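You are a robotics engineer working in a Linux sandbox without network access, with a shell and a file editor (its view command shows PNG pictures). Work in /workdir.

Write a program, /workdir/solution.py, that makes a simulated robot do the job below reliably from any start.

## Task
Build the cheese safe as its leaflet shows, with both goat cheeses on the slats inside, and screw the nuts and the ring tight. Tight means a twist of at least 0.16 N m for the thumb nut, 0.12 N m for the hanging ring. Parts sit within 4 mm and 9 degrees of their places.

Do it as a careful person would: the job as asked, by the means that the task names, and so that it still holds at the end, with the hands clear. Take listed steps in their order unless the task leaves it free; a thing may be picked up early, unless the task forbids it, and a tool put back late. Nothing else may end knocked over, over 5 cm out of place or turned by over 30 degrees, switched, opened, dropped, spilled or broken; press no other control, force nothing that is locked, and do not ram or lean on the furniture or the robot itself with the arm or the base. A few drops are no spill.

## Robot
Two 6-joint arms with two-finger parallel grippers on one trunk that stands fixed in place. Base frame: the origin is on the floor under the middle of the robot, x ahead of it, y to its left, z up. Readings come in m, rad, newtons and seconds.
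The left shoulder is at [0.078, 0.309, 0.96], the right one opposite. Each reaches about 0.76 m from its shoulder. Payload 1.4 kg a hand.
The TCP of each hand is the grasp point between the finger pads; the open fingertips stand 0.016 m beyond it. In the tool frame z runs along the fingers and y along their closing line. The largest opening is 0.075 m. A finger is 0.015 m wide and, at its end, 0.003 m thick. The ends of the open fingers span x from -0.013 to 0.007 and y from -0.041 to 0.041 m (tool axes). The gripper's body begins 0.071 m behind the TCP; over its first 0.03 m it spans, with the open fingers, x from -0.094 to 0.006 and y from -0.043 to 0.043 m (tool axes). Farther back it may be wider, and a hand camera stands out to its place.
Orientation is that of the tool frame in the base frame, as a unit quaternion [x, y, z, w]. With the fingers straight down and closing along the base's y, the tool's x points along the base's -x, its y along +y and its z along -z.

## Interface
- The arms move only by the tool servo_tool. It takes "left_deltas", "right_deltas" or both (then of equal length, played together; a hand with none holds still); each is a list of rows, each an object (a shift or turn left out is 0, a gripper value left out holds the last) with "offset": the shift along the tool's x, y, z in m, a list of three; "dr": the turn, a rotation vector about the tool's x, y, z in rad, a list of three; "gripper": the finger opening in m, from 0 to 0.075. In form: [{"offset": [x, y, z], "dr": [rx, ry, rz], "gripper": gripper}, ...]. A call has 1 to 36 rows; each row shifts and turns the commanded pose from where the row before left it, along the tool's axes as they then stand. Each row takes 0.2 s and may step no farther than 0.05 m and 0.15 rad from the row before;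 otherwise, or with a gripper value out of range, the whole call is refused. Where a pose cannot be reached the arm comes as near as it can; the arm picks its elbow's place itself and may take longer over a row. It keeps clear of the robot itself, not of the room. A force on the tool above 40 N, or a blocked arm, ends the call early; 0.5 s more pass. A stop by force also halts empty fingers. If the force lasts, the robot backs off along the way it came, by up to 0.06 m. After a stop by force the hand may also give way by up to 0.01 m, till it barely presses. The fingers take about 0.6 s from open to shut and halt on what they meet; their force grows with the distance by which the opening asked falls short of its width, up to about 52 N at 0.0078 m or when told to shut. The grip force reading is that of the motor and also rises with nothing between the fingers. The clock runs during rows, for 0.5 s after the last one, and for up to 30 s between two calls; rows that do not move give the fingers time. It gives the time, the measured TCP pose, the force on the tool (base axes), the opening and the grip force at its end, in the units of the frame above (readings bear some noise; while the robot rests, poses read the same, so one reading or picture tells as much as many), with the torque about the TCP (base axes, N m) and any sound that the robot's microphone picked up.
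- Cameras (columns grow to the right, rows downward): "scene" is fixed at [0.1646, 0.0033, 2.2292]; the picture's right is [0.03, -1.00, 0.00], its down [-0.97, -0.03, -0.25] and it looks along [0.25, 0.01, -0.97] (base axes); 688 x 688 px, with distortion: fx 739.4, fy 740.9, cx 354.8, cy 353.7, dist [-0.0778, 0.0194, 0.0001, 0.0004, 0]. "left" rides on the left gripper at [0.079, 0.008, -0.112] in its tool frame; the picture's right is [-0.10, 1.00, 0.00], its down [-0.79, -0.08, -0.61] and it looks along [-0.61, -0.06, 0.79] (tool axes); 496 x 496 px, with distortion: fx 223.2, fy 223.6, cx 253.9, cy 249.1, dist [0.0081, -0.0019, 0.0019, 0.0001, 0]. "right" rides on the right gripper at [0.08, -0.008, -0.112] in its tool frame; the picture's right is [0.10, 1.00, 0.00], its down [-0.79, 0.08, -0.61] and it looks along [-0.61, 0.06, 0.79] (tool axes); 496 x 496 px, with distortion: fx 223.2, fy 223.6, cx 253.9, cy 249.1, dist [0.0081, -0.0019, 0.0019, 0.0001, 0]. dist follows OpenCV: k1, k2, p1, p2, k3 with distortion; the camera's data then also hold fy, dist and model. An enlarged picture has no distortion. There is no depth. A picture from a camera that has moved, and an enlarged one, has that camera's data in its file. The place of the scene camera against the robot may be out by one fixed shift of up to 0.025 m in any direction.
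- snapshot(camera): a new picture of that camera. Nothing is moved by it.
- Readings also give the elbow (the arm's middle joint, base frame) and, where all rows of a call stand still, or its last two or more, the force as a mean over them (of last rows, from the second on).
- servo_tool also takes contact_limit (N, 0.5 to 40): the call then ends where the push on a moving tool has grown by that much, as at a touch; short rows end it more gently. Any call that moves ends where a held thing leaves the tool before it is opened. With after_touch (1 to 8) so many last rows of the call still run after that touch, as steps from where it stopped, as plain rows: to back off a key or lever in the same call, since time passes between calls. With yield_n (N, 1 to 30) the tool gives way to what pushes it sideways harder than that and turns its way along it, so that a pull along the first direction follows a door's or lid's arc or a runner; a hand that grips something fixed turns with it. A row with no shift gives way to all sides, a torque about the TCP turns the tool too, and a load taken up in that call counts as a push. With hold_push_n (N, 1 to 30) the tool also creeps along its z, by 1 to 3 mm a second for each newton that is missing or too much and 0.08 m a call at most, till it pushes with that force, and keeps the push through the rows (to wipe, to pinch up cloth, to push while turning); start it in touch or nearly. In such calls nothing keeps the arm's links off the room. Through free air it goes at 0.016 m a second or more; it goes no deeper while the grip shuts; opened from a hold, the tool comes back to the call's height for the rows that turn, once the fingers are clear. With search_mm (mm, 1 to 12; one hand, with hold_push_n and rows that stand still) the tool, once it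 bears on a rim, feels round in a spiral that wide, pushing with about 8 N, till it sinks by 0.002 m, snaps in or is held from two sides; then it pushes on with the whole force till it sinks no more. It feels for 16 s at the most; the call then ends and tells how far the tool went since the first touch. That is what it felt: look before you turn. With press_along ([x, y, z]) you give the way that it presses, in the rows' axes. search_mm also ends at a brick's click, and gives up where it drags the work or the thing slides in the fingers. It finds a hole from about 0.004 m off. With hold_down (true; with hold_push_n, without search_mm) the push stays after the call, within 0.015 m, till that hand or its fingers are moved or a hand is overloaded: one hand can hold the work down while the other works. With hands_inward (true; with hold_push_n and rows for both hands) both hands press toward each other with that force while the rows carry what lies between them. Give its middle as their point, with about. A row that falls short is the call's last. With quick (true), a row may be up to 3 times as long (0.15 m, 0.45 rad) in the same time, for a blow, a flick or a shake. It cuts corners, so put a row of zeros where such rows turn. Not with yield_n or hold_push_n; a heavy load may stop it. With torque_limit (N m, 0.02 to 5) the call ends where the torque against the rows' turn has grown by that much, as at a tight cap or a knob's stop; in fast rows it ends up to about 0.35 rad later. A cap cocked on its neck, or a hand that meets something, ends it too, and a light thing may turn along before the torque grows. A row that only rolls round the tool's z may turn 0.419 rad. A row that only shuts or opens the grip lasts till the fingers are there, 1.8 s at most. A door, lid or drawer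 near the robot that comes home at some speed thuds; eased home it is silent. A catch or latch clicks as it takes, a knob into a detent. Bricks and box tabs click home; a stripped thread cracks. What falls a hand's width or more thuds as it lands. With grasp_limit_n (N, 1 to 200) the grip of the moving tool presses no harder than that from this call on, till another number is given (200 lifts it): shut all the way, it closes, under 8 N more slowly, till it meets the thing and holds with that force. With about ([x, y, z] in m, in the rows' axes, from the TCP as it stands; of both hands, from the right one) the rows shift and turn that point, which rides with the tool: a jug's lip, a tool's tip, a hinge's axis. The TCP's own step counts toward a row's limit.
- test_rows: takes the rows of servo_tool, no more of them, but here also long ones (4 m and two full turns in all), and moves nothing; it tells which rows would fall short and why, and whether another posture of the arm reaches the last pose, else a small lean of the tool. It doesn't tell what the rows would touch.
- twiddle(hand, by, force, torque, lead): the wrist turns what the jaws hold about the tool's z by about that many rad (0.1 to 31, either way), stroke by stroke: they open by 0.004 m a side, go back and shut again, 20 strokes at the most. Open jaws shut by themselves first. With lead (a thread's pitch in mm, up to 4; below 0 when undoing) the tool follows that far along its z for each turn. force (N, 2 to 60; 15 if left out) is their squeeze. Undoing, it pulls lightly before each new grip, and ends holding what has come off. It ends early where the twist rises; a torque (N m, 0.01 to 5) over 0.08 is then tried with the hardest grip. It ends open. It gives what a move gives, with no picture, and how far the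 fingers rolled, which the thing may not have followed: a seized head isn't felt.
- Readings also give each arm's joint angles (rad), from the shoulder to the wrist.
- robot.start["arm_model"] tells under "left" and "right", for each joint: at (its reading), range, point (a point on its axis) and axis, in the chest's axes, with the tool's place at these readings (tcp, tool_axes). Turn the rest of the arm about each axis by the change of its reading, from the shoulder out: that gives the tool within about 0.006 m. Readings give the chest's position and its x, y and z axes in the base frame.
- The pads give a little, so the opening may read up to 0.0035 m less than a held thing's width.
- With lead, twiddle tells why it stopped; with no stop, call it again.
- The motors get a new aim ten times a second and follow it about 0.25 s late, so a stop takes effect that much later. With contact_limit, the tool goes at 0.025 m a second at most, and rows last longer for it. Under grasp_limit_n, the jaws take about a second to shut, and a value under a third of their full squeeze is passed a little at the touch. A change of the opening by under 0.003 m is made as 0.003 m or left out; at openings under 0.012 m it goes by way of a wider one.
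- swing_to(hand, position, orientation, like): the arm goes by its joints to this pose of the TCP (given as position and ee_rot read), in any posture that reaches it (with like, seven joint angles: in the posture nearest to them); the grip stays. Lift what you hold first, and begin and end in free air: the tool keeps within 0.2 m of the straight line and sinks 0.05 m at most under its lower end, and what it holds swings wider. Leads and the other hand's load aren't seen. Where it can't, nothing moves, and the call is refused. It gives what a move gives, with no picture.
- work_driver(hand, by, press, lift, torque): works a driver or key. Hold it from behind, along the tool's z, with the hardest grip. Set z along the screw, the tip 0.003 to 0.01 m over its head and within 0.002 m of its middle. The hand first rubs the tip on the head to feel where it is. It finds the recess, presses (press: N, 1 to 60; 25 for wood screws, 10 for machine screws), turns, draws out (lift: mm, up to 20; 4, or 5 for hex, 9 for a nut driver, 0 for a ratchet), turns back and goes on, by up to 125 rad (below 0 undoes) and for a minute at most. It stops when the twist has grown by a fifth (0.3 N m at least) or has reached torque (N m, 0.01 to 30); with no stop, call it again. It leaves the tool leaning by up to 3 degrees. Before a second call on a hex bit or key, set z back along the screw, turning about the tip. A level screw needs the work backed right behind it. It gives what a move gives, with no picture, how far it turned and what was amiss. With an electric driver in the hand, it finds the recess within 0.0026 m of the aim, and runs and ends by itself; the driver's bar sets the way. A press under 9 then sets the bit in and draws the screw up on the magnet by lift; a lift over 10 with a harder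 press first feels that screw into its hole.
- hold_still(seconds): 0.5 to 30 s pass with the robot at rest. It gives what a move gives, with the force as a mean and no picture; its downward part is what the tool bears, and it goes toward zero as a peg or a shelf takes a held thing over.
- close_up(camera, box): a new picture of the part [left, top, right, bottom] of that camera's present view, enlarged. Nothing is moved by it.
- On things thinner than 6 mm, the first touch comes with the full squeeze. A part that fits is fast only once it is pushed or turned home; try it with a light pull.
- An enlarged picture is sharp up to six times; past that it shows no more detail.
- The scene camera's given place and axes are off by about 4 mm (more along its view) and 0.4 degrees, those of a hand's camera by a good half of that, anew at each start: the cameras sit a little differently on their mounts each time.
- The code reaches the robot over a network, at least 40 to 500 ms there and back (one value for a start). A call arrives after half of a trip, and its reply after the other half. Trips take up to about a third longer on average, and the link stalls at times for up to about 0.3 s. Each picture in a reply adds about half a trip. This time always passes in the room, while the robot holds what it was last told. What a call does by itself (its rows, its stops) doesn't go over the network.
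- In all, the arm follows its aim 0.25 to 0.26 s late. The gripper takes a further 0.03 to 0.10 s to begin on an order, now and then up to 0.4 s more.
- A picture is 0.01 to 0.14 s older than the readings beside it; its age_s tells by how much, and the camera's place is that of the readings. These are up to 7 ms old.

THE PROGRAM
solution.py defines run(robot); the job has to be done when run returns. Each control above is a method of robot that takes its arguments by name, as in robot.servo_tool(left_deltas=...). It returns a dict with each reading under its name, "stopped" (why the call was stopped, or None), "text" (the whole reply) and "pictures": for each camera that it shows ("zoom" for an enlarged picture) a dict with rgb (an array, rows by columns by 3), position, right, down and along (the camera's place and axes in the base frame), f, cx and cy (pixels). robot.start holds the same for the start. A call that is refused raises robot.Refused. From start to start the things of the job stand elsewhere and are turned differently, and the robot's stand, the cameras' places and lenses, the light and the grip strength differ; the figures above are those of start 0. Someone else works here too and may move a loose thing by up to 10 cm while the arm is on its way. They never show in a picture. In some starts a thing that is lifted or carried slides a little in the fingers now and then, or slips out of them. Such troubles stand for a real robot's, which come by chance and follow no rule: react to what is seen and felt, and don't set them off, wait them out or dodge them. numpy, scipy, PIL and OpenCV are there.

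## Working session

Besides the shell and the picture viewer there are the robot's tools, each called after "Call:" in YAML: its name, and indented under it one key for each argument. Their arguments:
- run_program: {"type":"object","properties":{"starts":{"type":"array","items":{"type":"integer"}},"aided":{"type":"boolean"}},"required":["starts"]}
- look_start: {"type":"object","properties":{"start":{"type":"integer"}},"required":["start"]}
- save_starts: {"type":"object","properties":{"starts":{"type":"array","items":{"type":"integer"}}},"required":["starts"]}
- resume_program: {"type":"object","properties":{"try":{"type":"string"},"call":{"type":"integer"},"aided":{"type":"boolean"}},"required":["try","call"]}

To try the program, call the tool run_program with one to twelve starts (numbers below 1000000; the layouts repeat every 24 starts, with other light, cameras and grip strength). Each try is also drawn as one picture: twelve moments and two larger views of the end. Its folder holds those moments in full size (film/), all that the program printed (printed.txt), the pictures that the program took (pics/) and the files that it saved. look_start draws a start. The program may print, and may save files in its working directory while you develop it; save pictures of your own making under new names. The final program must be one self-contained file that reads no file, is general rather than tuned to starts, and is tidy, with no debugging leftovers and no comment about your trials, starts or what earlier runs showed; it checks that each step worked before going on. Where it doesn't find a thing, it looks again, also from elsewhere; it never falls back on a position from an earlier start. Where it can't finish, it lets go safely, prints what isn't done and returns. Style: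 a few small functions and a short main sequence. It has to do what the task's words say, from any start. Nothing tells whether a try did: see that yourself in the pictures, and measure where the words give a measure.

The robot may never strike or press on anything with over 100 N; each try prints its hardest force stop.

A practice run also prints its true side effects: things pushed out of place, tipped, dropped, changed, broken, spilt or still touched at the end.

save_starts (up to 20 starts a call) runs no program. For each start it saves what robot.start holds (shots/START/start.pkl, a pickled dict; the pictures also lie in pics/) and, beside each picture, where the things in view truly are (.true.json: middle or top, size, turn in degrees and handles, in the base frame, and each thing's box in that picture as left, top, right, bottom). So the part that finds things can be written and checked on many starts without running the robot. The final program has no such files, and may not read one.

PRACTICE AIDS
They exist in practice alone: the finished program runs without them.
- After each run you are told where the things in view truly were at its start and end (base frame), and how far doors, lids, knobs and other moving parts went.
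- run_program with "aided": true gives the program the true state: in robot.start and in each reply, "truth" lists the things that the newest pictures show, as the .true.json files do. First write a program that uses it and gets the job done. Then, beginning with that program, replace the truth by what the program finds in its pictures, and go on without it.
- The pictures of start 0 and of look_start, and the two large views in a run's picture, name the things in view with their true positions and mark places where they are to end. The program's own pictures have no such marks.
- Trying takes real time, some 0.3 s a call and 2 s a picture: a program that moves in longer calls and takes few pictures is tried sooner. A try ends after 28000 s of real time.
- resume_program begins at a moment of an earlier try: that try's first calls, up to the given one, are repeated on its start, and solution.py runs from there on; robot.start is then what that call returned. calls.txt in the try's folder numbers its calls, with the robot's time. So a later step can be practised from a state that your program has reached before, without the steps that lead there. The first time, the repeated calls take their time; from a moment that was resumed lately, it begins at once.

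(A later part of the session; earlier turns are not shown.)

```bash
cd /workdir; cat src/c_vision.py src/d_arm.py
```

```text
# ---------------------------------------------------------------- pictures

# Log red/green, log blue/green and log brightness against the table's colour: middles and spreads.
COLOUR_MIDDLE = np.array([(0, 0, -0.05), (-0.68, 0.25, 0.05), (-0.11, -0.24, 0.25), (-0.1, -0.7, 0.2), (-0.28, -0.07, 0.8),
                          (-0.31, 0.16, -0.65), (-0.33, 0.17, 0.6)])
COLOUR_SPREAD = np.array([(0.08, 0.06, 0.3), (0.15, 0.1, 0.45), (0.11, 0.08, 0.45), (0.16, 0.2, 0.6), (0.06, 0.07, 0.3),
                          (0.11, 0.1, 0.45), (0.07, 0.07, 0.5)])
# How well a colour that is seen (row) stands for one that is expected (column): shade and gloss change colours.
ALIKE = np.maximum(np.eye(7, 8), 0.3 * np.outer(np.arange(7) != TABLE, np.arange(8) != TABLE))
ALIKE[[CREAM, WOOD, WOOD], [BRASS, BRASS, CREAM]] = 0.7, 0.5, 0.5


class View:
    """A picture and the camera that took it."""

    def __init__(self, picture, camera):
        self.camera, self.rgb, self.size = camera, picture["rgb"], len(picture["rgb"])
        self.focal = vec(picture["f"], picture.get("fy", picture["f"]))
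        self.centre, self.dist = vec(picture["cx"], picture["cy"]) - 0.5, picture.get("dist")
        self.smooth = cv2.GaussianBlur(self.rgb.astype(np.float32), (0, 0), 0.7)

    @property
    def T(self):
        return self.camera.T

    def project(self, points):
        local = carry(inverse(self.T), points)
        x, y = np.moveaxis(local[..., :2] / np.maximum(local[..., 2:], 1e-3), -1, 0)
        if self.dist is not None:
            k1, k2, p1, p2, _ = self.dist
            r2 = np.minimum(x * x + y * y, 4.0)
            gain = 1 + k1 * r2 + k2 * r2 * r2
            x, y = x * gain + 2 * p1 * x * y + p2 * (r2 + 2 * x * x), y * gain + p1 * (r2 + 2 * y * y) + 2 * p2 * x * y
        return np.stack([x, y], -1) * self.focal + self.centre

    def rays(self, pixels):
        xy = (np.reshape(pixels, (-1, 2)) - self.centre) / self.focal
        if self.dist is not None and len(xy):
            xy = cv2.undistortPoints(xy[:, None], np.eye(3), np.array(self.dist, float))[:, 0]
        return unit(np.c_[xy, np.ones(len(xy))] @ self.T[:3, :3].T)

    def on_level(self, pixels, z):
        origin, rays = self.T[:3, 3], self.rays(pixels)
        return origin + rays * (z - origin[2]) / np.minimum(rays[:, 2:], -1e-3)

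    def scale(self, point):
        """Pixels to a metre at this point."""
        return self.focal[0] / max(np.linalg.norm(point - self.T[:3, 3]), 0.08)

    def inside(self, pixels, margin=0):
        return ((pixels > margin) & (pixels < self.size - 1 - margin)).all(-1)

    def sample(self, pixels):
        return cv2.remap(self.smooth, pixels.astype(np.float32), None, cv2.INTER_LINEAR, borderMode=cv2.BORDER_REPLICATE)

    def like(self):
        return self.colours(self.smooth)

    def colours(self, rgb):
        """For each pixel, how much it looks like each of the known colours."""
        r, g, b = np.moveaxis(np.log(rgb + 2.0) - self.camera.white, -1, 0)
        seen = np.stack([r - g, b - g, (r + g + b) / 3], -1).astype(np.float32)
        far = (((seen[..., None, :] - COLOUR_MIDDLE) / COLOUR_SPREAD) ** 2).sum(-1)
        like = (1 + far / 8) ** -4
        return like / like.sum(-1, keepdims=True) @ ALIKE


def camera_pose(picture):
    R = np.array([picture["right"], picture["down"], picture["along"]]).T
    return pose(picture["position"], Rotation.from_matrix(R).as_matrix())


class Camera(Frame):
    """The scene camera, or one that rides on an arm."""

    def __init__(self, robot, name, arm=None):
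        picture = robot.start["pictures"][name]
        self.nominal = (inverse(arm.reading) if arm else np.eye(4)) @ camera_pose(picture)
        super().__init__(self.nominal, arm)
        self.robot, self.name, self.white = robot, name, None
        self.whole = View(picture, self)

    def zoom(self, points, least=0.2):
        """An enlarged picture round these points; least is its smallest share of the whole view."""
        size = self.whole.size
        pixels = np.clip(self.whole.project(np.reshape(points, (-1, 3))), 0, size)
        half = np.clip(np.ptp(pixels, axis=0).max() * 0.55, least * size / 2, size / 2)
        middle = np.clip((pixels.min(0) + pixels.max(0)) / 2, half, size - half)
        box = [int(edge) for edge in (*(middle - half), *(middle + half))]
        picture = self.robot.close_up(camera=self.name, box=box)["pictures"]["zoom"]
        if self.parent:
            self.parent.locate(camera_pose(picture) @ inverse(self.nominal))
        return View(picture, self)


def cast(bodies, origin, rays):
    """Depth, colour and number of the body that each ray meets first; the table's number is -1."""
    depth = np.where(rays[:, 2] < -1e-3, (TABLE_Z - origin[2]) / np.minimum(rays[:, 2], -1e-3), np.inf)
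    colours, owners = np.where(np.isfinite(depth), TABLE, OTHER), np.full(len(rays), -1)
    for number, body in enumerate(bodies):
        T = body.T
        way = carry(T, body.shape.middle) - origin
        near = np.flatnonzero(way @ way - np.maximum(rays @ way, 0) ** 2 < body.shape.reach ** 2)
        if len(near):
            run, colour = body.shape.cast(carry(inverse(T), origin), rays[near] @ T[:3, :3])
            first = run < depth[near]
            depth[near[first]], colours[near[first]], owners[near[first]] = run[first], colour[first], number
    return depth, colours, owners


def render(view, bodies, step, low=(0, 0), high=(np.inf, np.inf)):
    """Pixels on a grid, with the depth, colour and body that the models put there."""
    pixels = np.stack(np.meshgrid(*[np.arange(max(a, 0) + step / 2, min(b, view.size - 1), step) for a, b in zip(low, high)]), -1)
    return (pixels, *(a.reshape(pixels.shape[:2]) for a in cast(bodies, view.T[:3, 3], view.rays(pixels))))


def outline(view, body, marks):
    """Places and directions of a body's edge marks, as this camera sees them."""
    T = body.T
    points, directions = carry(T, marks[:, :3]), marks[:, 3:6] @ T[:3, :3].T
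    return points + marks[:, 6:] * unit(np.cross(directions, points - view.T[:3, 3])), directions


def visible_marks(view, body, bodies):
    """The marks of a body that nothing hides, with their pixels, normals and the colours on either side."""
    origin = view.T[:3, 3]
    points, directions = outline(view, body, body.shape.marks)
    pixels = view.project(points)
    along = view.project(points + MM * directions) - pixels
    run = np.linalg.norm(points - origin, axis=1)
    keep = view.inside(pixels, 4) & ((points - origin) @ view.T[:3, 2] > 0.03)
    keep &= np.linalg.norm(along, axis=1) > 0.25 * MM * view.focal[0] / run
    numbers, pixels, normals = np.flatnonzero(keep), pixels[keep], unit(along[keep]) @ [[0, 1], [-1, 0]]
    aside = max(1.5, view.focal[0] / 500) * normals
    rays = np.r_[unit(points[keep] - origin), view.rays(np.r_[pixels - aside, pixels + aside])]
    depth, colours, owners = (a.reshape(3, -1) for a in cast(bodies, origin, rays))
    slack = 1.2 * MM + np.abs(body.shape.marks[numbers, 6]) * 0.7
    robot = np.array([b.kind == "robot" for b in bodies] + [False])
    keep = (depth[0] > run[keep] - slack) & ~(robot[owners] & (depth < run[keep] + 0.01)).any(0)
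    return numbers[keep], pixels[keep], normals[keep], colours[1:, keep].T


def find_edges(view, pixels, normals, sides, reach):
    """For each expected edge: how far along its normal the picture has it, and how clearly."""
    steps = np.arange(-int(reach) - 3, int(reach) + 4.0)
    line = pixels[:, None] + steps[:, None] * normals[:, None]
    along = (normals @ [[0, 1], [-1, 0]])[:, None] * 1.5
    rgb = (view.sample(line - along) + view.sample(line) + view.sample(line + along)) / 3
    slope = np.linalg.norm(rgb[:, 2:] - rgb[:, :-2], axis=-1)
    contrast = slope[:, 1:-1] / (rgb[:, 2:-2].mean(-1) + 25)
    like, rows = view.colours(rgb), np.arange(len(pixels))
    first, second = like[rows, :, sides[:, 0]], like[rows, :, sides[:, 1]]
    first_drop, second_rise = first[:, :-4] - first[:, 4:], second[:, 4:] - second[:, :-4]
    fits = np.where((sides[:, :1] == sides[:, 1:]), 0.35 * (first[:, :-4] + first[:, 4:]),
                    0.1 + np.maximum(first_drop, second_rise) * 0.6 + np.minimum(first_drop, second_rise) * 0.3)
    fits = np.where((sides == OTHER).any(1)[:, None], np.maximum(fits, 0.5), fits)
    peak = (slope[:, 1:-1] >= slope[:, :-2]) & (slope[:, 1:-1] > slope[:, 2:])
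    clear = peak * np.maximum(fits, 0) * contrast ** 2 / (contrast ** 2 + 0.12 ** 2)
    best = (clear * np.exp(-0.6 * (steps[2:-2] / reach) ** 2)).argmax(1)
    before, top, after = (slope[rows, best + k] for k in range(3))
    return steps[best + 2] + np.clip(0.5 * (before - after) / np.minimum(before - 2 * top + after, -1e-6), -0.5, 0.5), clear[rows, best]


def match(view, body, bodies, reach):
    """Pairs a body's visible edges with edges in the picture, no farther off than reach."""
    numbers, pixels, normals, sides = visible_marks(view, body, bodies)
    if len(numbers) < 6:
        return None
    scale = view.scale(carry(body.T, body.shape.marks[numbers, :3].mean(0)))
    reach = np.clip(reach * scale, 2, 40)
    offsets, clear = find_edges(view, pixels, normals, sides, reach)
    return SimpleNamespace(view=view, body=body, marks=body.shape.marks[numbers], normals=normals,
                           found=pixels + offsets[:, None] * normals, clear=clear, reach=reach, scale=scale)


def misfit(pair):
    points, _ = outline(pair.view, pair.body, pair.marks)
    return points, ((pair.view.project(points) - pair.found) * pair.normals).sum(1)


def normal_equations(belief, pairs):
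    H, b = np.zeros_like(belief.P), np.zeros(len(belief.P))
    for pair in pairs:
        (points, error), camera = misfit(pair), pair.view.T
        local = carry(inverse(camera), points)
        across = pair.normals * pair.view.focal / local[:, 2:]
        slope = np.c_[across, -(across * local[:, :2]).sum(1) / local[:, 2]] @ camera[:3, :3].T
        J, S = np.c_[slope, np.cross(points, slope)], belief.slope(pair.body) - belief.slope(pair.view.camera)
        weight = pair.clear / (1 + (error / (0.3 * pair.reach)) ** 2) ** 2
        weight *= min(1, 3 / np.sqrt(len(error))) / (0.4 ** 2 + (0.2 * MM * pair.scale) ** 2)
        H, b = H + S.T @ (J.T @ (J * weight[:, None])) @ S, b + S.T @ (J.T @ (weight * error))
    return H, b


def in_view(view, body):
    middle = carry(body.T, body.shape.middle)
    ahead = (middle - view.T[:3, 3]) @ view.T[:3, 2] > -body.shape.reach
    return ahead and len(body.shape.marks) and view.inside(view.project(carry(body.T, body.shape.marks[::3, :3]))).any()


def stray(belief, view, body):
    """How far from their expected places a body's edges may lie, across the line of sight."""
    doubt = belief.doubt(body, view.camera, pose(carry(body.T, body.shape.middle), view.T[:3, :3]))
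    return 2.2 * np.hypot(doubt[:2].max(), doubt[3:].max() * body.shape.reach)


def fit(belief, views, targets, bodies, reach=None, first_step=None):
    """Corrects all that is believed till the targets' edges lie on the pictures' edges."""
    moved = np.zeros(len(belief.P)) if first_step is None else first_step
    belief.nudge(moved)
    seen = [(view, body, reach or min(stray(belief, view, body), 0.012)) for view in views for body in targets if in_view(view, body)]
    farthest = max([far for _, _, far in seen], default=0)
    for share in (1, 0.8, 0.5, 0.3, 0.15, 0) if farthest > 4 * MM else (1, 0.5, 0):
        pairs = [pair for view, body, far in seen if (pair := match(view, body, bodies, MM + share * far))]
        for _ in range(3):
            H, b = normal_equations(belief, pairs)
            P = np.linalg.solve(np.eye(len(H)) + belief.P @ H, belief.P)
            step = P @ (H @ moved - b) - moved
            belief.nudge(step)
            moved = moved + step
    belief.P = (P + P.T) / 2
    return pairs


def agreement(pairs, body=None):
    """The share of the expected edges that was found in place, and their number."""
    good = [np.minimum(pair.clear / 0.25, 1) * (np.abs(misfit(pair)[1]) < max(1.0, 0.6 * MM * pair.scale))
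            for pair in pairs if body in (None, pair.body)]
    return (np.concatenate(good).mean(), sum(map(len, good))) if good else (0.0, 0)


def table_white(view, bodies):
    """The camera's colour of the table, against which all other colours are judged."""
    pixels, depth, colours, _ = render(view, bodies, view.size / 60)
    spots = view.on_level(pixels, TABLE_Z).reshape(*depth.shape, 3)
    near = (colours == TABLE) & (np.abs(spots[..., :2] - (0.6, 0)) < (0.25, 0.55)).all(-1)
    seen = np.log(view.sample(pixels)[near] + 2)
    reddest = seen[:, 0] - seen[:, 1] + 0.5 * (seen[:, 2] - seen[:, 1])
    return np.median(seen[reddest > np.percentile(reddest, 80) - 0.12], 0)


def coloured_points(view, bodies, targets):
    """Points on and round the targets, but not at their very outline: their expected colours, and which are on the targets."""
    corners = np.clip(view.project(np.vstack([carry(body.T, body.shape.corners) for body in targets])), 0, view.size)
    step = max(np.sqrt(np.prod(np.ptp(corners, axis=0))) / 45, 2)
    pixels, depth, colours, owners = render(view, bodies, step, corners.min(0) - 5 * step, corners.max(0) + 5 * step)
    wanted = np.isin(owners, [bodies.index(body) for body in targets])
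    if not wanted.any():
        return np.zeros((0, 3)), np.zeros(0, int), np.zeros(0, bool)
    off_outline = step * (distance_transform_edt(wanted) + distance_transform_edt(~wanted) - 0.5)
    keep = (off_outline > 2.5) & (wanted | (off_outline < 5 * step))
    keep &= (colours != OTHER) & ~np.array([body.kind == "robot" for body in bodies] + [False])[owners]
    return view.T[:3, 3] + view.rays(pixels[keep]) * depth[keep, None], colours[keep], wanted[keep]


def likeness(view, body, bodies):
    """How well the colours on and round a body fit the picture; None if too little of it can be seen."""
    points, colours, on = coloured_points(view, bodies, [body])
    if on.sum() < 25:
        return None
    like = view.colours(view.sample(view.project(points)[None]))[0, np.arange(len(points)), colours]
    return min(like[side].mean() for side in (on, ~on) if side.any())


def merit(pairs, views, body, bodies):
    """From 0 to 2: how well a body's edges and colours fit the pictures; None if it is hidden."""
    share, count = agreement(pairs, body)
    likes = [like for view in views if (like := likeness(view, body, bodies)) is not None]
    return share + max(likes) if likes and count >= 10 else None


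def read_grooves(belief, view, post, bodies):
    """Gathers on which faces a post is grooved, by where it isn't blue. Tells whether its model had to be turned."""
    spots = [(13, z) for z in range(12, 90, 15)] + [(10, -0.1), (10, 100.1)] * 2
    probes = np.array([[(x, y, z) for y in (0, -8.5, 8.5)] for x, z in spots]) * MM
    points = np.array([carry(post.T @ turn(k * np.pi / 2 * EZ), probes) for k in range(4)]).reshape(-1, 3)
    origin, pixels = view.T[:3, 3], view.project(points)
    seen = view.inside(pixels, 3) & (cast(bodies, origin, unit(points - origin))[0] > np.linalg.norm(points - origin, axis=1) - MM)
    blue = view.colours(view.sample(pixels[None]))[0, :, BLUE].reshape(4, -1, 3)
    flanks, pixels = blue[..., 1:].min(-1), pixels.reshape(4, -1, 3, 2)
    weight = seen.reshape(4, -1, 3).all(-1) * np.clip(np.linalg.norm(pixels[:, :, 1] - pixels[:, :, 2], axis=-1) / 15 - 0.6, 0, 1)
    post.grooves = 0.9 * post.grooves + (weight * (flanks > 0.35) * np.clip(0.7 * flanks - blue[..., 0], -0.25, 0.25)).sum(1)
    first = (post.grooves + np.roll(post.grooves, -1) + (0.05, 0, 0, 0)).argmax()
    post.grooves = np.roll(post.grooves, -first)
    belief.relabel(post, turn(first * np.pi / 2 * EZ))
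    return first != 0


def rough_step(belief, view, targets, bodies, alone=False, cells=124):
    """A first correction, from draws of what may be, that brings the colours in the picture into place."""
    points, colours, _ = coloured_points(view, bodies, targets)
    if len(points) < 20:
        return np.zeros(len(belief.P))
    like = view.colours(cv2.resize(view.smooth, (cells, cells), interpolation=cv2.INTER_AREA))
    like[render(view, [body for body in bodies if body.kind == "robot"], view.size / cells)[3] >= 0] = 0.3
    S = belief.slope(targets[0]) - belief.slope(None if alone else view.camera)
    root = np.linalg.cholesky(S @ belief.P @ S.T + 1e-12 * np.eye(6))
    draws = RANDOM.normal(size=(900, 6)) * 1.3
    for _ in range(4):
        motions = draws @ root.T
        pixels = view.project(points + motions[:, None, :3] + np.cross(motions[:, None, 3:], points))
        x, y = np.clip(np.moveaxis(pixels, -1, 0) * cells / view.size, 0, cells - 1).astype(int)
        score = np.where(view.inside(pixels), like[y, x, colours], 0.3).mean(1) - 0.001 * (draws ** 2).sum(1)
        best = draws[np.argsort(-score)[:12]]
        draws = np.r_[best, RANDOM.multivariate_normal(best[:4].mean(0), np.cov(best.T), 250)]
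    return belief.P @ S.T @ np.linalg.solve(root.T, best[0])


# ---------------------------------------------------------------- arms

JOINT_LOW, JOINT_HIGH = vec(-2.4, -1.2, 0.5, -1.47, -1.35, -1.98), vec(2.4, 1.95, 2.75, 1.47, 1.35, 1.98)
JOINT_AXES = (2, 1, 1, 1, 0, 2)
JOINT_SHIFTS = [(0, 0, 0), (0.02, 0, 0), (0, 0, 0.264), (-0.06, 0, 0.245), (0, 0, 0.074), (0, 0, 0)]
WRIST_TO_TCP = vec(0.044, 0, 0.1663)
LINK_MASSES = vec(0, 0, 0.9, 0.5, 0.6, 0.8)
# Each joint may read wrong by a fixed angle, by a share of its angle, by its load and by its play.
JOINT_DOUBT = np.repeat(vec(2.0, 0.6, 0.25, 0.13), 6) * DEG
MIDDLE_POSTURE = vec(0, 0.6, 1.3, 0.8, 0, 0)


def joint_frames(shoulder, q):
    """The frames behind the six joints, and the tool's; q may be a stack of postures."""
    frames, T = [], pose(shoulder)
    for angle, axis, shift in zip(np.moveaxis(q, -1, 0), JOINT_AXES, JOINT_SHIFTS):
        step, a, b = np.tile(pose(shift), (*np.shape(angle), 1, 1)), (axis + 1) % 3, (axis + 2) % 3
        step[..., a, a] = step[..., b, b] = np.cos(angle)
        step[..., b, a], step[..., a, b] = np.sin(angle), -np.sin(angle)
        frames.append(T := T @ step)
    return frames + [T @ pose(WRIST_TO_TCP)]


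def joint_angles(shoulder, T):
    """The posture for each tool pose; where it is too far, the elbow comes out straight."""
    x, y, z = np.moveaxis(T[..., :3, 3] - T[..., :3, :3] @ WRIST_TO_TCP - shoulder, -1, 0)
    swivel = np.arctan2(y, x)
    c, s = np.cos(swivel)[..., None], np.sin(swivel)[..., None]
    ahead, aside = c * T[..., 0, :3] + s * T[..., 1, :3], c * T[..., 1, :3] - s * T[..., 0, :3]
    pitch = np.arctan2(ahead[..., 2], T[..., 2, 2])
    out, up = np.hypot(x, y) - 0.02 - 0.074 * np.sin(pitch), z - 0.074 * np.cos(pitch)
    upper, fore = 0.264, np.hypot(0.06, 0.245)
    bend = np.arccos(np.clip((out ** 2 + up ** 2 - upper ** 2 - fore ** 2) / (2 * upper * fore), -1, 1))
    lift, elbow = np.arctan2(out, up) - np.arctan2(fore * np.sin(bend), upper + fore * np.cos(bend)), bend + np.arctan2(0.06, 0.245)
    return np.stack([swivel, lift, elbow, wrap(pitch - lift - elbow), -np.arcsin(np.clip(aside[..., 2], -1, 1)),
                     np.arctan2(aside[..., 0], aside[..., 1])], -1)


def leeway(q):
    """How far a posture is from the nearest end of a joint; below zero it can't be taken."""
    return np.minimum(q - JOINT_LOW, JOINT_HIGH - q).min(-1)


def heading_pose(p, heading, pitch):
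    """The tool at p, leaning by pitch from straight down towards the heading."""
    return pose(p, rotation(heading * EZ) @ rotation((np.pi - pitch) * EY))


class Arm(Frame):
    """One arm. As a frame it is the true pose of the tool, which the filter tells from the read one."""

    def __init__(self, robot, name, belief):
        super().__init__(np.eye(4))
        self.robot, self.name, self.belief = robot, name, belief
        self.side = 1 if name == "left" else -1
        self.shoulder, self.errors, self.read_q = vec(0.06, 0.3 * self.side, 0.96), np.zeros(24), None
        self.hand, self.held = Body("robot", np.eye(4), self, hand_shape(75)), None
        self.links = [Body("robot", np.eye(4), shape=shape) for shape in LINKS]
        self.bodies, self.park, self.width = self.links + [self.hand], vec(1.7 * self.side, -0.1, 1.55, 1.2, 0, 0), None
        belief.add(self, JOINT_DOUBT)
        self.read(robot.start)
        self.aim = self.reading
        self.camera = belief.add(Camera(robot, name, self), spread(2.2, 0.25))

    @property
    def parked(self):
        return np.abs(self.q - self.park).max() < 0.2

    def tool(self, q):
        return joint_frames(self.shoulder, q)[-1]

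    def posture(self, T):
        return joint_angles(self.shoulder, T)

    def error_terms(self, q):
        """The joints' axes and places, and how the joints' errors follow from the filter's entries."""
        frames = joint_frames(self.shoulder, q)
        axes, places = np.array([T[:3, k] for T, k in zip(frames, JOINT_AXES)]), np.array([T[:3, 3] for T in frames[:6]])
        masses = np.r_[places[:5], [carry(frames[6], (-0.035, 0, -0.1))]]
        loads = [np.cross(LINK_MASSES[k:] @ (masses[k:] - places[k]), -9.81 * EZ) @ axes[k] for k in range(6)]
        return axes, places, np.hstack([np.eye(6), np.diag(q - MIDDLE_POSTURE), np.diag(loads), np.eye(6)])

    def read(self, reply):
        self.gap, self.force = reply[self.name + "_finger_gap"], vec(*reply.get(self.name + "_mean force", reply[self.name + "_wrist_force"]))
        self.twist = reply[self.name + "_wrist_torque"][2]
        self.hand.shape = hand_shape(round(self.gap / MM))
        self.locate(pose(reply[self.name + "_position"], Rotation.from_quat(reply[self.name + "_ee_rot"]).as_matrix()))

    def locate(self, reading):
        """Takes in a new reading of the tool's pose. What was known of the joints' play fades as they move."""
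        q = self.posture(reading)
        if self.read_q is not None:
            travel = np.abs(q - self.read_q)
            keep = np.exp(-(travel + 0.2 * travel.sum()) / 0.1)
            self.belief.fade(self.index[18:], keep, JOINT_DOUBT[18:])
            self.errors = self.errors * np.r_[np.ones(18), keep]
        self.reading, self.read_q, self.terms = reading, q, self.error_terms(q)
        self.nudge(0)

    def nudge(self, step):
        axes, places, terms = self.terms
        self.errors = self.errors + step
        self.q = self.read_q + terms @ self.errors
        frames = joint_frames(self.shoulder, self.q)
        self.local = frames[-1]
        self.gain = adjoint(inverse(self.local)) @ np.c_[np.cross(places, axes), axes].T @ terms
        for link, T in zip(self.links, frames[1:4]):
            link.local = T

    def rows(self, postures, speed=1.0, since=None):
        """Rows that take the true tool through these postures, from where the rows before have left its aim."""
        rows, last_q = [], self.q if since is None else since
        for q in postures:
            tools = self.tool(np.linspace(last_q, q, 7))
            lengths = np.array([np.linalg.norm(difference(A, B).reshape(2, 3), axis=1) for A, B in zip(tools, tools[1:])])
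            for true_q in np.linspace(last_q, q, int((lengths.max(0) * 6 / (0.04, 0.125)).max() / speed) + 2)[1:]:
                goal = self.tool(true_q - self.error_terms(true_q)[2] @ self.errors)
                step, self.aim = difference(self.aim, goal), goal
                count = int((np.linalg.norm(step.reshape(2, 3), axis=1) / (0.049, 0.148)).max()) + 1
                rows += [dict(offset=(step[:3] @ rotation(step[3:] * k / count) / count).tolist(), dr=(step[3:] / count).tolist()) for k in range(count)]
            last_q = q
        return rows

    def line(self, goal, start=None, spacing=0.02):
        """Postures along the straight line to a tool pose."""
        start = self.T if start is None else start
        shift, twist = np.linalg.norm(difference(start, goal).reshape(2, 3), axis=1)
        shares = np.linspace(0, 1, int(max(shift / spacing, twist / 0.12)) + 2)[1:]
        return self.posture(np.array([between(start, goal, share) for share in shares]))
```

```bash
cd /workdir; cat src/e_find.py src/f_ways.py src/g_grips.py
```

```text
# ---------------------------------------------------------------- finding parts

def resting(kind, *turns):
    """How a part lies on the table after these turns, against a flat frame under its middle."""
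    shape, T = SHAPES[kind], functools.reduce(np.matmul, [turn(v) for v in turns], np.eye(4))
    return shifted(T, -np.r_[carry(T, shape.middle)[:2], carry(T, shape.corners)[:, 2].min()])


# For each kind: its colour, and its ways to lie with the turns to try (step and span, in degrees).
LOOKS = dict(
    roof=(BLUE, [(resting("roof"), 5, 90)]),
    base=(WOOD, [(resting("base"), 5, 90)]),
    rack=(WOOD, [(resting("rack"), 5, 180)]),
    leaflet=(PAPER, [(resting("leaflet", -48 * DEG * EZ), 6, 100)]),
    post=(BLUE, [(resting("post"), 18, 360), (resting("post", np.pi / 2 * EY), 8, 180)]),
    cheese=(CREAM, [(resting("cheese"), 360, 360), (resting("cheese", np.pi / 2 * EY), 15, 180)]),
    slat=(WOOD, [(resting("slat"), 4, 180)]),
    nut=(BRASS, [(resting("nut"), 360, 360)]),
    ring=(DARK, [(resting("ring", -106.2 * DEG * EX), 15, 360), (resting("ring"), 20, 180)]),
    panel=(WOOD, [(resting("panel", np.pi / 2 * EX), 6, 180)]))
# Turns that leave a part's outline as it is, but not its edges.
VARIANTS = dict(base=[np.eye(4), turn(np.pi / 2 * EZ)])


def on_table(shift_mm, turn_deg):
    return spread(vec(shift_mm, shift_mm, 0.25), vec(0.2, 0.2, turn_deg))


def table_edge(view, bodies):
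    """How far ahead of the robot the table begins."""
    spots = np.stack(np.meshgrid(np.arange(0.1, 0.6, MM), np.arange(-0.5, 0.5, 0.01), TABLE_Z), -1)[:, :, 0]
    pixels = view.project(spots)
    hidden = cast([body for body in bodies if body.kind == "robot"], view.T[:3, 3], view.rays(pixels))[2].reshape(pixels.shape[:2]) >= 0
    share = np.percentile(view.colours(view.sample(pixels))[..., TABLE] * (view.inside(pixels) & ~hidden), 65, axis=0)
    return spots[0, np.cumsum(share - 0.8 * np.percentile(share, 85)).argmin() + 1, 0]


def unexplained(cell, view, colour):
    """For each pixel: how much it has this colour without a known body being the reason, and whether one covers it."""
    bodies = cell.bodies()
    _, _, colours, owners = render(view, bodies, 2)
    opaque = np.array([body.kind in ("robot", "leaflet") for body in bodies] + [False])[owners]
    reason = opaque | (owners >= 0) & ((colours == colour) | (colours == OTHER))

    def grown(mask, by):
        return cv2.dilate(cv2.resize(mask.astype(np.uint8), (view.size,) * 2), np.ones((by, by))) > 0

    return view.like[..., colour].astype(np.float32) * ~grown(reason, 3), grown(owners >= 0, 1)


def template(view, shape, T, colour):
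    """Pixel offsets on a shape and just round it, from the pixel of its middle."""
    centre, corners = view.project(carry(T, shape.middle)), view.project(carry(T, shape.corners))
    step = max(np.sqrt(np.prod(np.ptp(corners, axis=0))) / 28, 1.0)
    grid = np.stack(np.meshgrid(*[np.arange(a - 3 * step, b + 3 * step, step) for a, b in zip(corners.min(0), corners.max(0))]), -1)
    depth, colours = shape.cast(carry(inverse(T), view.T[:3, 3]), view.rays(grid) @ T[:3, :3])
    on = (np.isfinite(depth) & (colours == colour)).reshape(grid.shape[:2])
    around = (cv2.dilate(on.astype(np.uint8), np.ones((5, 5))) > 0) & ~np.isfinite(depth).reshape(on.shape)
    return [np.round(grid[mask] - centre).astype(int) for mask in (on, around)]


def proposals(cell, view, kind):
    """Poses at which a part of this kind would explain the picture's colours, the best first."""
    (colour, rests), shape, found = LOOKS[kind], SHAPES[kind], []
    like, covered = unexplained(cell, view, colour)
    tile = view.size // (8 if shape.reach < 0.1 else 4)
    inner = np.where(covered, np.maximum(like, 0.35), like)

    def mean(picture, pixels):
        return cv2.remap(picture, pixels.astype(np.int16), None, cv2.INTER_NEAREST, borderMode=cv2.BORDER_REPLICATE).mean(1)

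    for (rest, step, span), corner in itertools.product(rests, itertools.product(range(0, view.size, tile), repeat=2)):
        height = TABLE_Z + carry(rest, shape.middle)[2]
        spot = view.on_level(vec(*corner) + tile / 2, height)[0]
        if not (0.05 < spot[0] < 1.15 and abs(spot[1]) < 0.85):
            continue
        size = view.scale(spot) * np.sort(shape.high - shape.low)[1]
        seeds = corner + np.stack(np.meshgrid(*[np.arange(0, tile, max(int(size / 16), 2))] * 2), -1).reshape(-1, 2)
        seeds = seeds[mean(like, seeds[:, None] + RANDOM.normal(0, size / 4, (24, 2)).astype(int)) > 0.42]
        for yaw in np.arange(0, span, step) * DEG if len(seeds) else ():
            on, around = template(view, shape, flat(*spot[:2], yaw) @ rest, colour)
            scores = mean(inner, seeds[:, None] + on) - mean(like, seeds[:, None] + around)
            odds = 1.0 if rest is rests[0][0] else 0.8
            found.append((scores.max() * odds, flat(*view.on_level(seeds[scores.argmax()], height)[0, :2], yaw) @ rest))
    kept = []
    for score, T in sorted(found, key=lambda entry: -entry[0]):
        if score > 0.22 and len(kept) < 12 and all(np.abs(difference(T, other) / spread(20, 40)).max() > 1 for _, other in kept):
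            kept.append((score, T))
    return kept


def confirm(cell, camera, body, T):
    """Fits a body to a close picture from a proposed pose; it stays there if edges and colours agree."""
    belief, bodies = cell.belief, cell.bodies() + [body]
    view, before, results = camera.zoom(carry(T, body.shape.corners * 1.15)), belief.state(), []
    for leaning in (0, spread((0, 0, 3), (5, 5, 0))):
        belief.restore(before)
        belief.put(body, T, None, on_table(3 + 70 * body.shape.reach, 5) + leaning)
        belief.nudge(rough_step(belief, view, [body], bodies, alone=True))
        rough = body.T
        for variant in VARIANTS.get(body.kind, [np.eye(4)]):
            belief.restore(before)
            belief.put(body, rough @ variant, None, spread(20, 3) if body.kind == "leaflet" else on_table(40, 12) + leaning)
            pairs, body.grooves = fit(belief, [view], [body], bodies, 3 * MM + 0.05 * body.shape.reach), np.zeros(4)
            if body.kind == "post" and read_grooves(belief, view, body, bodies):
                belief.loosen(body, on_table(5, 10) + leaning / 2)
                pairs = fit(belief, [view], [body], bodies, 3 * MM)
            results.append((merit(pairs, [view], body, bodies) or 0, belief.state()))
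        score, state = max(results, key=lambda result: result[0])
        if not 0.75 < score < 1.2:
            break
    trace("confirm", body.kind, round(score, 2), len(results))
    belief.restore(state if score > 1.05 else before)
    return score > 1.05


def overlaps(body, T, other):
    return (other.shape.distance(carry(inverse(other.T) @ T, body.shape.skin)) < 1.5 * MM).mean() > 0.3


def find(cell, view, missing):
    """Looks in one picture for the bodies that are missing, the plainest first; those found join the known ones."""
    for least, kind in itertools.product((0.55, 0.25), LOOKS):
        wanted, refused = [body for body in missing if body.kind == kind and body not in cell.things], 0
        for score, T in proposals(cell, view, kind) if wanted else ():
            plain = score > least - 2 * SHAPES[kind].reach
            if wanted and plain and refused < 3 and not any(overlaps(wanted[-1], T, other) for other in cell.things):
                if confirm(cell, view.camera, wanted[-1], T):
                    cell.things.append(wanted.pop())
                else:
                    refused += 1
                trace("find", kind, round(score, 2))


# ---------------------------------------------------------------- free ways

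FAR = 0.03


def table_gaps(shape, poses):
    return (poses[..., 2, :3] @ shape.corners.T).min(-1) + poses[..., 2, 3] - TABLE_Z


def gaps(shape, poses, bodies):
    """For each pose of a shape: how near it comes to the bodies, up to FAR. The robot counts as 15 mm nearer."""
    result, middles, back = np.full(len(poses), FAR), poses[:, :3, :3] @ shape.middle + poses[:, :3, 3], inverse(poses)
    for body in bodies:
        T, extra = body.T, 15 * MM * (body.kind == "robot")
        off = np.abs(carry(inverse(T), middles) - body.shape.middle) - (body.shape.high - body.shape.low) / 2
        near = np.flatnonzero(np.linalg.norm(np.maximum(off, 0), axis=1) < shape.reach + FAR)
        for some in np.array_split(near, len(near) // 100 + 1):
            D = (back[some] @ T).astype(np.float32)
            points = D[:, :3, :3] @ body.shape.skin.T.astype(np.float32) + D[:, :3, 3:]
            room = ((shape.high - shape.low) / 2 + FAR + extra).astype(np.float32)[:, None]
            which, number = np.nonzero((np.abs(points - shape.middle.astype(np.float32)[:, None]) < room).all(1))
            if len(which):
                np.minimum.at(result, some[which], shape.distance(points[which, :, number]) - extra)
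    return result


def clearance(arm, postures, bodies, hand=None):
    """For each posture: how near the arm, its hand and its load come to the bodies and the table."""
    frames = joint_frames(arm.shoulder, postures)
    movers = [(hand or arm.hand.shape, frames[6]), (LINKS[1], frames[2]), (LINKS[2], frames[3])]
    if arm.held and not hand:
        movers.append((arm.held.shape, frames[6] @ arm.held.local))
    return np.min([np.minimum(gaps(shape, poses, bodies), table_gaps(shape, poses)) for shape, poses in movers], 0)


def is_free(cell, arm, first, last, ends, margin):
    """Whether the arm gets from one posture to another by this margin; near the route's ends it may pass more closely."""
    postures = np.linspace(first, last, int(np.abs(last - first).max() / 0.035) + 3)
    places = arm.tool(postures)[:, :3, 3]
    need = np.min([np.minimum(margin, min(gap - MM, margin / 4) + 4 * margin * np.linalg.norm(places - end, axis=1)) for end, gap in ends], 0)
    if arm.held and places[:, 0].min() < min(cell.edge + 0.03, *(end[0] - MM for end, _ in ends)):
        return False
    return all((clearance(arm, postures[k::3], cell.obstacles(arm)) >= need[k::3]).all() for k in range(3))


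def way_points(cell, arm, first, last):
    """Postures over both ends of a route, and others that lie more or less between them."""
    lifted = np.array([shifted(arm.tool(q), rise * EZ + back * unit((arm.shoulder - arm.tool(q)[:3, 3]) * (1, 1, 0)))
                       for q in (first, last) for rise, back in ((0.03, 0), (0.06, 0.01), (0.11, 0), (0.11, 0.06), (0.17, 0.1), (0.03, 0.08))])
    blends = first + RANDOM.uniform(0, 1, (60, 1)) * (last - first)
    noise = RANDOM.normal(size=(60, 3)) * (0.25, 0.35, 0.25) - (0, 0.35, 0)
    blends[:, :4] += np.c_[noise, -noise[:, 1:].sum(1)]
    postures = np.clip(np.r_[arm.posture(lifted), blends], JOINT_LOW + 0.05, JOINT_HIGH - 0.05)
    return postures[clearance(arm, postures, cell.obstacles(arm)) > np.where(np.arange(len(postures)) < len(lifted), 0.002, 0.02)]


def cheapest_path(costs, sources, ends):
    """The cheapest chain of nodes from one of the sources to one of the ends."""
    totals, before, _ = dijkstra(np.where(np.isfinite(costs), costs + 1e-9, 0), indices=sources, return_predecessors=True, min_only=True)
    path = [min(ends, key=totals.__getitem__)]
    while before[path[0]] >= 0:
        path.insert(0, before[path[0]])
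    return path if len(path) > 1 else None


def route(cell, arm, goal, margin=0.02):
    """Postures that lead to the goal clear of everything, or None."""
    nodes = np.array([arm.q, goal])
    ends = list(zip(arm.tool(nodes)[:, :3, 3], clearance(arm, nodes, cell.obstacles(arm))))
    if ends[1][1] < 0:
        return None
    if is_free(cell, arm, *nodes, ends, margin):
        return [goal]
    nodes = np.r_[nodes, way_points(cell, arm, *nodes)]
    places, checked = arm.tool(nodes)[:, :3, 3], set()
    costs = np.abs(nodes - nodes[:, None]).max(-1) + 4 * np.linalg.norm(places - places[:, None], axis=-1) + 0.15
    costs[0, 1] = np.inf
    while len(checked) < 250 and (path := cheapest_path(costs, [0], [1])):
        for a, b in zip(path, path[1:]):
            if (a, b) not in checked and not is_free(cell, arm, nodes[a], nodes[b], ends, margin):
                costs[a, b] = np.inf
            checked.add((a, b))
            if costs[a, b] == np.inf:
                break
        else:
            return nodes[path[1:]]
    return route(cell, arm, goal, margin / 2) if margin > 0.006 else None


def viewpoint(cell, arm, points, distance, across=None, shun=(), lowest=0.0):
    """A posture from which the arm's camera sees these points; across names a line of sight to differ from."""
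    postures = np.r_[[arm.q], RANDOM.uniform(JOINT_LOW + 0.15, JOINT_HIGH - 0.15, (30000, 6)) * (0.6, 1, 1, 1, 0.8, 0.8)]
    tools = arm.tool(postures)
    cameras = tools @ arm.camera.local
    sight = points.mean(0) - cameras[:, :3, 3]
    x, y, z = np.einsum("ni,nij->jn", unit(sight), cameras[:, :3, :3])
    cost = np.abs(np.linalg.norm(sight, axis=1) - distance) / 0.08 + 0.3 * np.abs(postures - arm.q).max(1)
    cost += np.where((z > 0) & (np.hypot(x * 0.7, y + 0.35) < 0.25) & (tools[:, 2, 3] > TABLE_Z + lowest), 0, np.inf)
    if across is None:
        cost += 2 * unit(sight)[:, 2]
    else:
        cost += 3 * (unit(sight * (1, 1, 0)) @ unit(across * (1, 1, 0))) ** 2 + 3 * np.abs(unit(sight)[:, 2] + 0.35)
    cost[0] -= 0.7
    best = np.argsort(cost)[:min(80, np.isfinite(cost).sum())]
    bodies = cell.obstacles(arm)
    best = best[clearance(arm, postures[best], bodies + list(shun)) > FAR - MM] if len(best) else best
    for number in best[:40]:
        origin = cameras[number, :3, 3]
        depth = cast(bodies, origin, unit(points - origin))[0]
        cost[number] += 8 * (depth < np.linalg.norm(points - origin, axis=1) - 0.02).mean()
    return postures[min(best[:40], key=cost.__getitem__)] if len(best) else None


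# ---------------------------------------------------------------- grips, and chains of them

def yaws(count, span=2 * np.pi):
    return np.array([turn(k * span / count * EZ) for k in range(count)])


def flipped(turns, axis, height):
    return np.r_[turns, turns @ turn(np.pi * unit(axis), height * MM * EZ)]


# The turns that leave each part as it is.
SAME = dict(slat=yaws(2), cheese=flipped(yaws(24), EX, 15.7), post=flipped(yaws(1), EX + EY, 50), panel=flipped(yaws(2), EX, 49.5),
            roof=yaws(4), nut=yaws(24), ring=yaws(2))
# Where each part is pinched: x and z of the spot, closing line, width, how far past the TCP the spot lies (mm), and a cost.
PINCHES = dict(
    slat=[(x, z, EY, 12, 11, abs(x) / 40 + (z - 9) / 5) for x in (-22, 0, 22) for z in (9, 11, 12.5)],
    cheese=[(0, z, EY, 56, 5, (z - 17) / 10) for z in (17, 22)],
    post=[(0, z, side * EY, 26, 9, cost) for z, cost in ((3, 1.5), (12, 0), (26, 0), (50, 0.5), (74, 0), (88, 0), (97, 1.5)) for side in SIGNS],
    panel=[(x, 91, EY, 6, 7, abs(x) / 80) for x in (-42, -20, 0, 20, 42)],
    roof=[(0, z, R[:3, 1], 36, 9, (z - 23) / 10) for z in (23, 25.5) for R in yaws(6, np.pi / 2)],
    nut=[(0, z, EY, 24, 11.5, (z - 9.5) / 4) for z in (9.5, 11, 12.5)],
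    ring=[(0, z, axis, 26, 11, 0.3) for z in (8, 11) for axis in (EX, EY)] + [(0, 30, EX, 35.5, depth, 0.5) for depth in (8, 13)]
    + [(0, 42, EY, 6, 5, 0)])
HOVER = 0.04


@functools.cache
def grips(kind):
    """The tool poses, in the part's frame, that hold it without the hand touching it elsewhere."""
    found = []
    for x, z, axis, width, depth, cost in PINCHES[kind]:
        upright = pose(vec(x, 0, z) * MM, np.array([np.cross(EZ, axis), axis, -EZ]).T)
        tools = np.array([upright @ turn(angle * EY) @ pose(-depth * MM * EZ) for angle in np.arange(0, 360, 7.5) * DEG])
        clear = gaps(hand_shape(round(width) + 6), tools, [Body(kind, np.eye(4))]) > 1.5 * MM
        found += [(tool, width * MM, cost) for tool in tools[clear]]
    return SimpleNamespace(**dict(zip(("tools", "widths", "costs"), map(np.array, zip(*found)))))


def tightness(room, scale):
    return np.where(room > 0.15 * scale, 3 * np.exp(-np.maximum(room, 0) / scale), np.inf)


class Spot:
    """A pose at which a part is taken or left, with the cost of each grip there, by arm and equal turn."""

    def __init__(self, cell, part, T, rise=HOVER, after=None):
        self.cell, self.part, self.T, self.rise, self.after, self.checked = cell, part, T, rise, after or self, False
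        self.tools = (T @ SAME[part.kind])[:, None] @ grips(part.kind).tools
        self.postures = np.array([arm.posture(self.tools) for arm in cell.arms])
        self.lifted = np.array([arm.posture(shifted(self.tools, rise * EZ)) for arm in cell.arms])
        self.costs = grips(part.kind).costs / 2 + tightness(np.minimum(leeway(self.postures), leeway(self.lifted)), 0.1)
        self.costs += 0.5 * (1 + self.tools[..., 2, 2])
        self.rough = self.costs + tightness(table_gaps(hand_shape(40), self.tools), 4 * MM)

    @property
    def cost(self):
        return (self.costs if self.checked else self.rough).min(1)

    def check(self):
        """Adds what it costs to pass close by the other things."""
        if self.checked:
            return
        widths, others = grips(self.part.kind).widths, [body for body in self.cell.things if body is not self.part] + [self.cell.chest]
        self.costs[~np.isfinite(self.rough)], self.checked = np.inf, True
        for (number, arm), width in itertools.product(enumerate(self.cell.arms), np.unique(widths)):
            some = np.isfinite(self.costs[number]) & (widths == width)
            if some.any():
                hand = hand_shape(round(width / MM) + 12)
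                room = np.minimum(*(clearance(arm, postures[number][some], others, hand) for postures in (self.postures, self.lifted)))
                self.costs[number][some] += tightness(room, 4 * MM)


def free_places(cell, part, count=10):
    """Places on the table with room for the part, spread out, and outside the ground that is kept free."""
    grid = np.array([(x, y, TABLE_Z) for x in np.arange(cell.edge + 0.05, 0.62, 0.02) for y in np.arange(-0.54, 0.55, 0.02) if x > 0.24])
    taken = np.vstack([carry(body.T, body.shape.skin[::3]) for body in cell.things + cell.kept_free if body is not part])
    room = cKDTree(taken[:, :2]).query(grid[:, :2])[0] - np.linalg.norm(part.shape.high[:2] - part.shape.low[:2]) / 2
    merit = np.where(room > 0.022, np.minimum(room, 0.07) - 0.12 * grid[:, 0] - 0.03 * np.abs(grid[:, 1]), -np.inf)
    places = []
    while len(places) < count and merit.max() > -np.inf:
        places.append(grid[merit.argmax()])
        merit[np.linalg.norm(grid - places[-1], axis=1) < 0.075] = -np.inf
    return places


def rest_spots(cell, part):
    """Where a part may be set down to be taken anew. A ring that is let go at a slant settles upright."""
    spots, count = [], dict(post=12, ring=8, slat=6, roof=3).get(part.kind, 1)
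    for place, yaw in itertools.product(free_places(cell, part), np.arange(count) * (2 * np.pi / count) * (1.02 if count < 8 else 1)):
        frame = flat(*place[:2], yaw)
        spots += [Spot(cell, part, frame @ resting(part.kind))] if part.kind != "panel" else []
        if part.kind == "ring":
            upright = spots[-1]
            spots += [Spot(cell, part, frame @ resting("ring", slant * DEG * EX), after=upright) for slant in (-18, -25)]
            spots += [Spot(cell, part, frame @ LOOKS["ring"][1][0][0])]
    return spots


def cheapest_chain(sources, rests, goals, direct=True):
    """The cheapest chain of spots from a source to a goal, with one grip from each to the next."""
    spots, first, last = sources + rests + goals, len(sources), len(sources) + len(rests)
    arrive, leave = (np.array([spot.cost.ravel() for spot in some]) for some in (spots, [spot.after for spot in spots]))
    costs = np.array([(row + arrive).min(1) + 3 for row in leave])
    while True:
        costs[:, :first] = costs[last:] = np.inf
        costs[:first, last:] += 0 if direct else np.inf
        path = cheapest_path(costs, range(first), range(last, len(spots)))
        unchecked = [k for k in path or () if not (spots[k].checked and spots[k].after.checked) and (direct or k < last)]
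        if not unchecked:
            return ([spots[k] for k in path], costs[path[:-1], path[1:]].sum()) if path else (None, np.inf)
        for k in unchecked:
            spots[k].check()
            spots[k].after.check()
            arrive[k], leave[k] = spots[k].cost.ravel(), spots[k].after.cost.ravel()
            costs[k], costs[:, k] = (leave[k] + arrive).min(1) + 3, (leave + arrive[k]).min(1) + 3


def first_leg(cell, parts, goals, rise, direct=True):
    """The next carry that brings one of the parts nearer to one of the goals, or to its goal if one grip does."""
    sources = [Spot(cell, part, part.T) for part in parts]
    ends = [Spot(cell, parts[0], goal, rise) for goal in goals]
    chain, cost = cheapest_chain(sources, [], ends) if direct else (None, np.inf)
    if cost > 9.5:
        chain, cost = cheapest_chain(sources, rest_spots(cell, parts[0]), ends, direct)
    if chain is None:
        return None
    source, target = chain[:2]
    number, grip = np.unravel_index((source.cost + target.cost).argmin(), source.cost.shape)
    here, there = (spot.tools[spot.costs[number, :, grip].argmin(), grip] for spot in (source, target))
    hold = inverse(source.T) @ here
    trace("leg", source.part.kind, cell.arms[number].name, len(chain) - 1, round(cost, 1), "pitch", *(round(np.arccos(-T[2, 2]) / DEG) for T in (here, there)))
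    return SimpleNamespace(part=source.part, arm=cell.arms[number], hold=hold, width=grips(source.part.kind).widths[grip],
                           target=there @ inverse(hold), goal=ends.index(target) if target in ends else None, cost=cost, length=len(chain) - 1)
```

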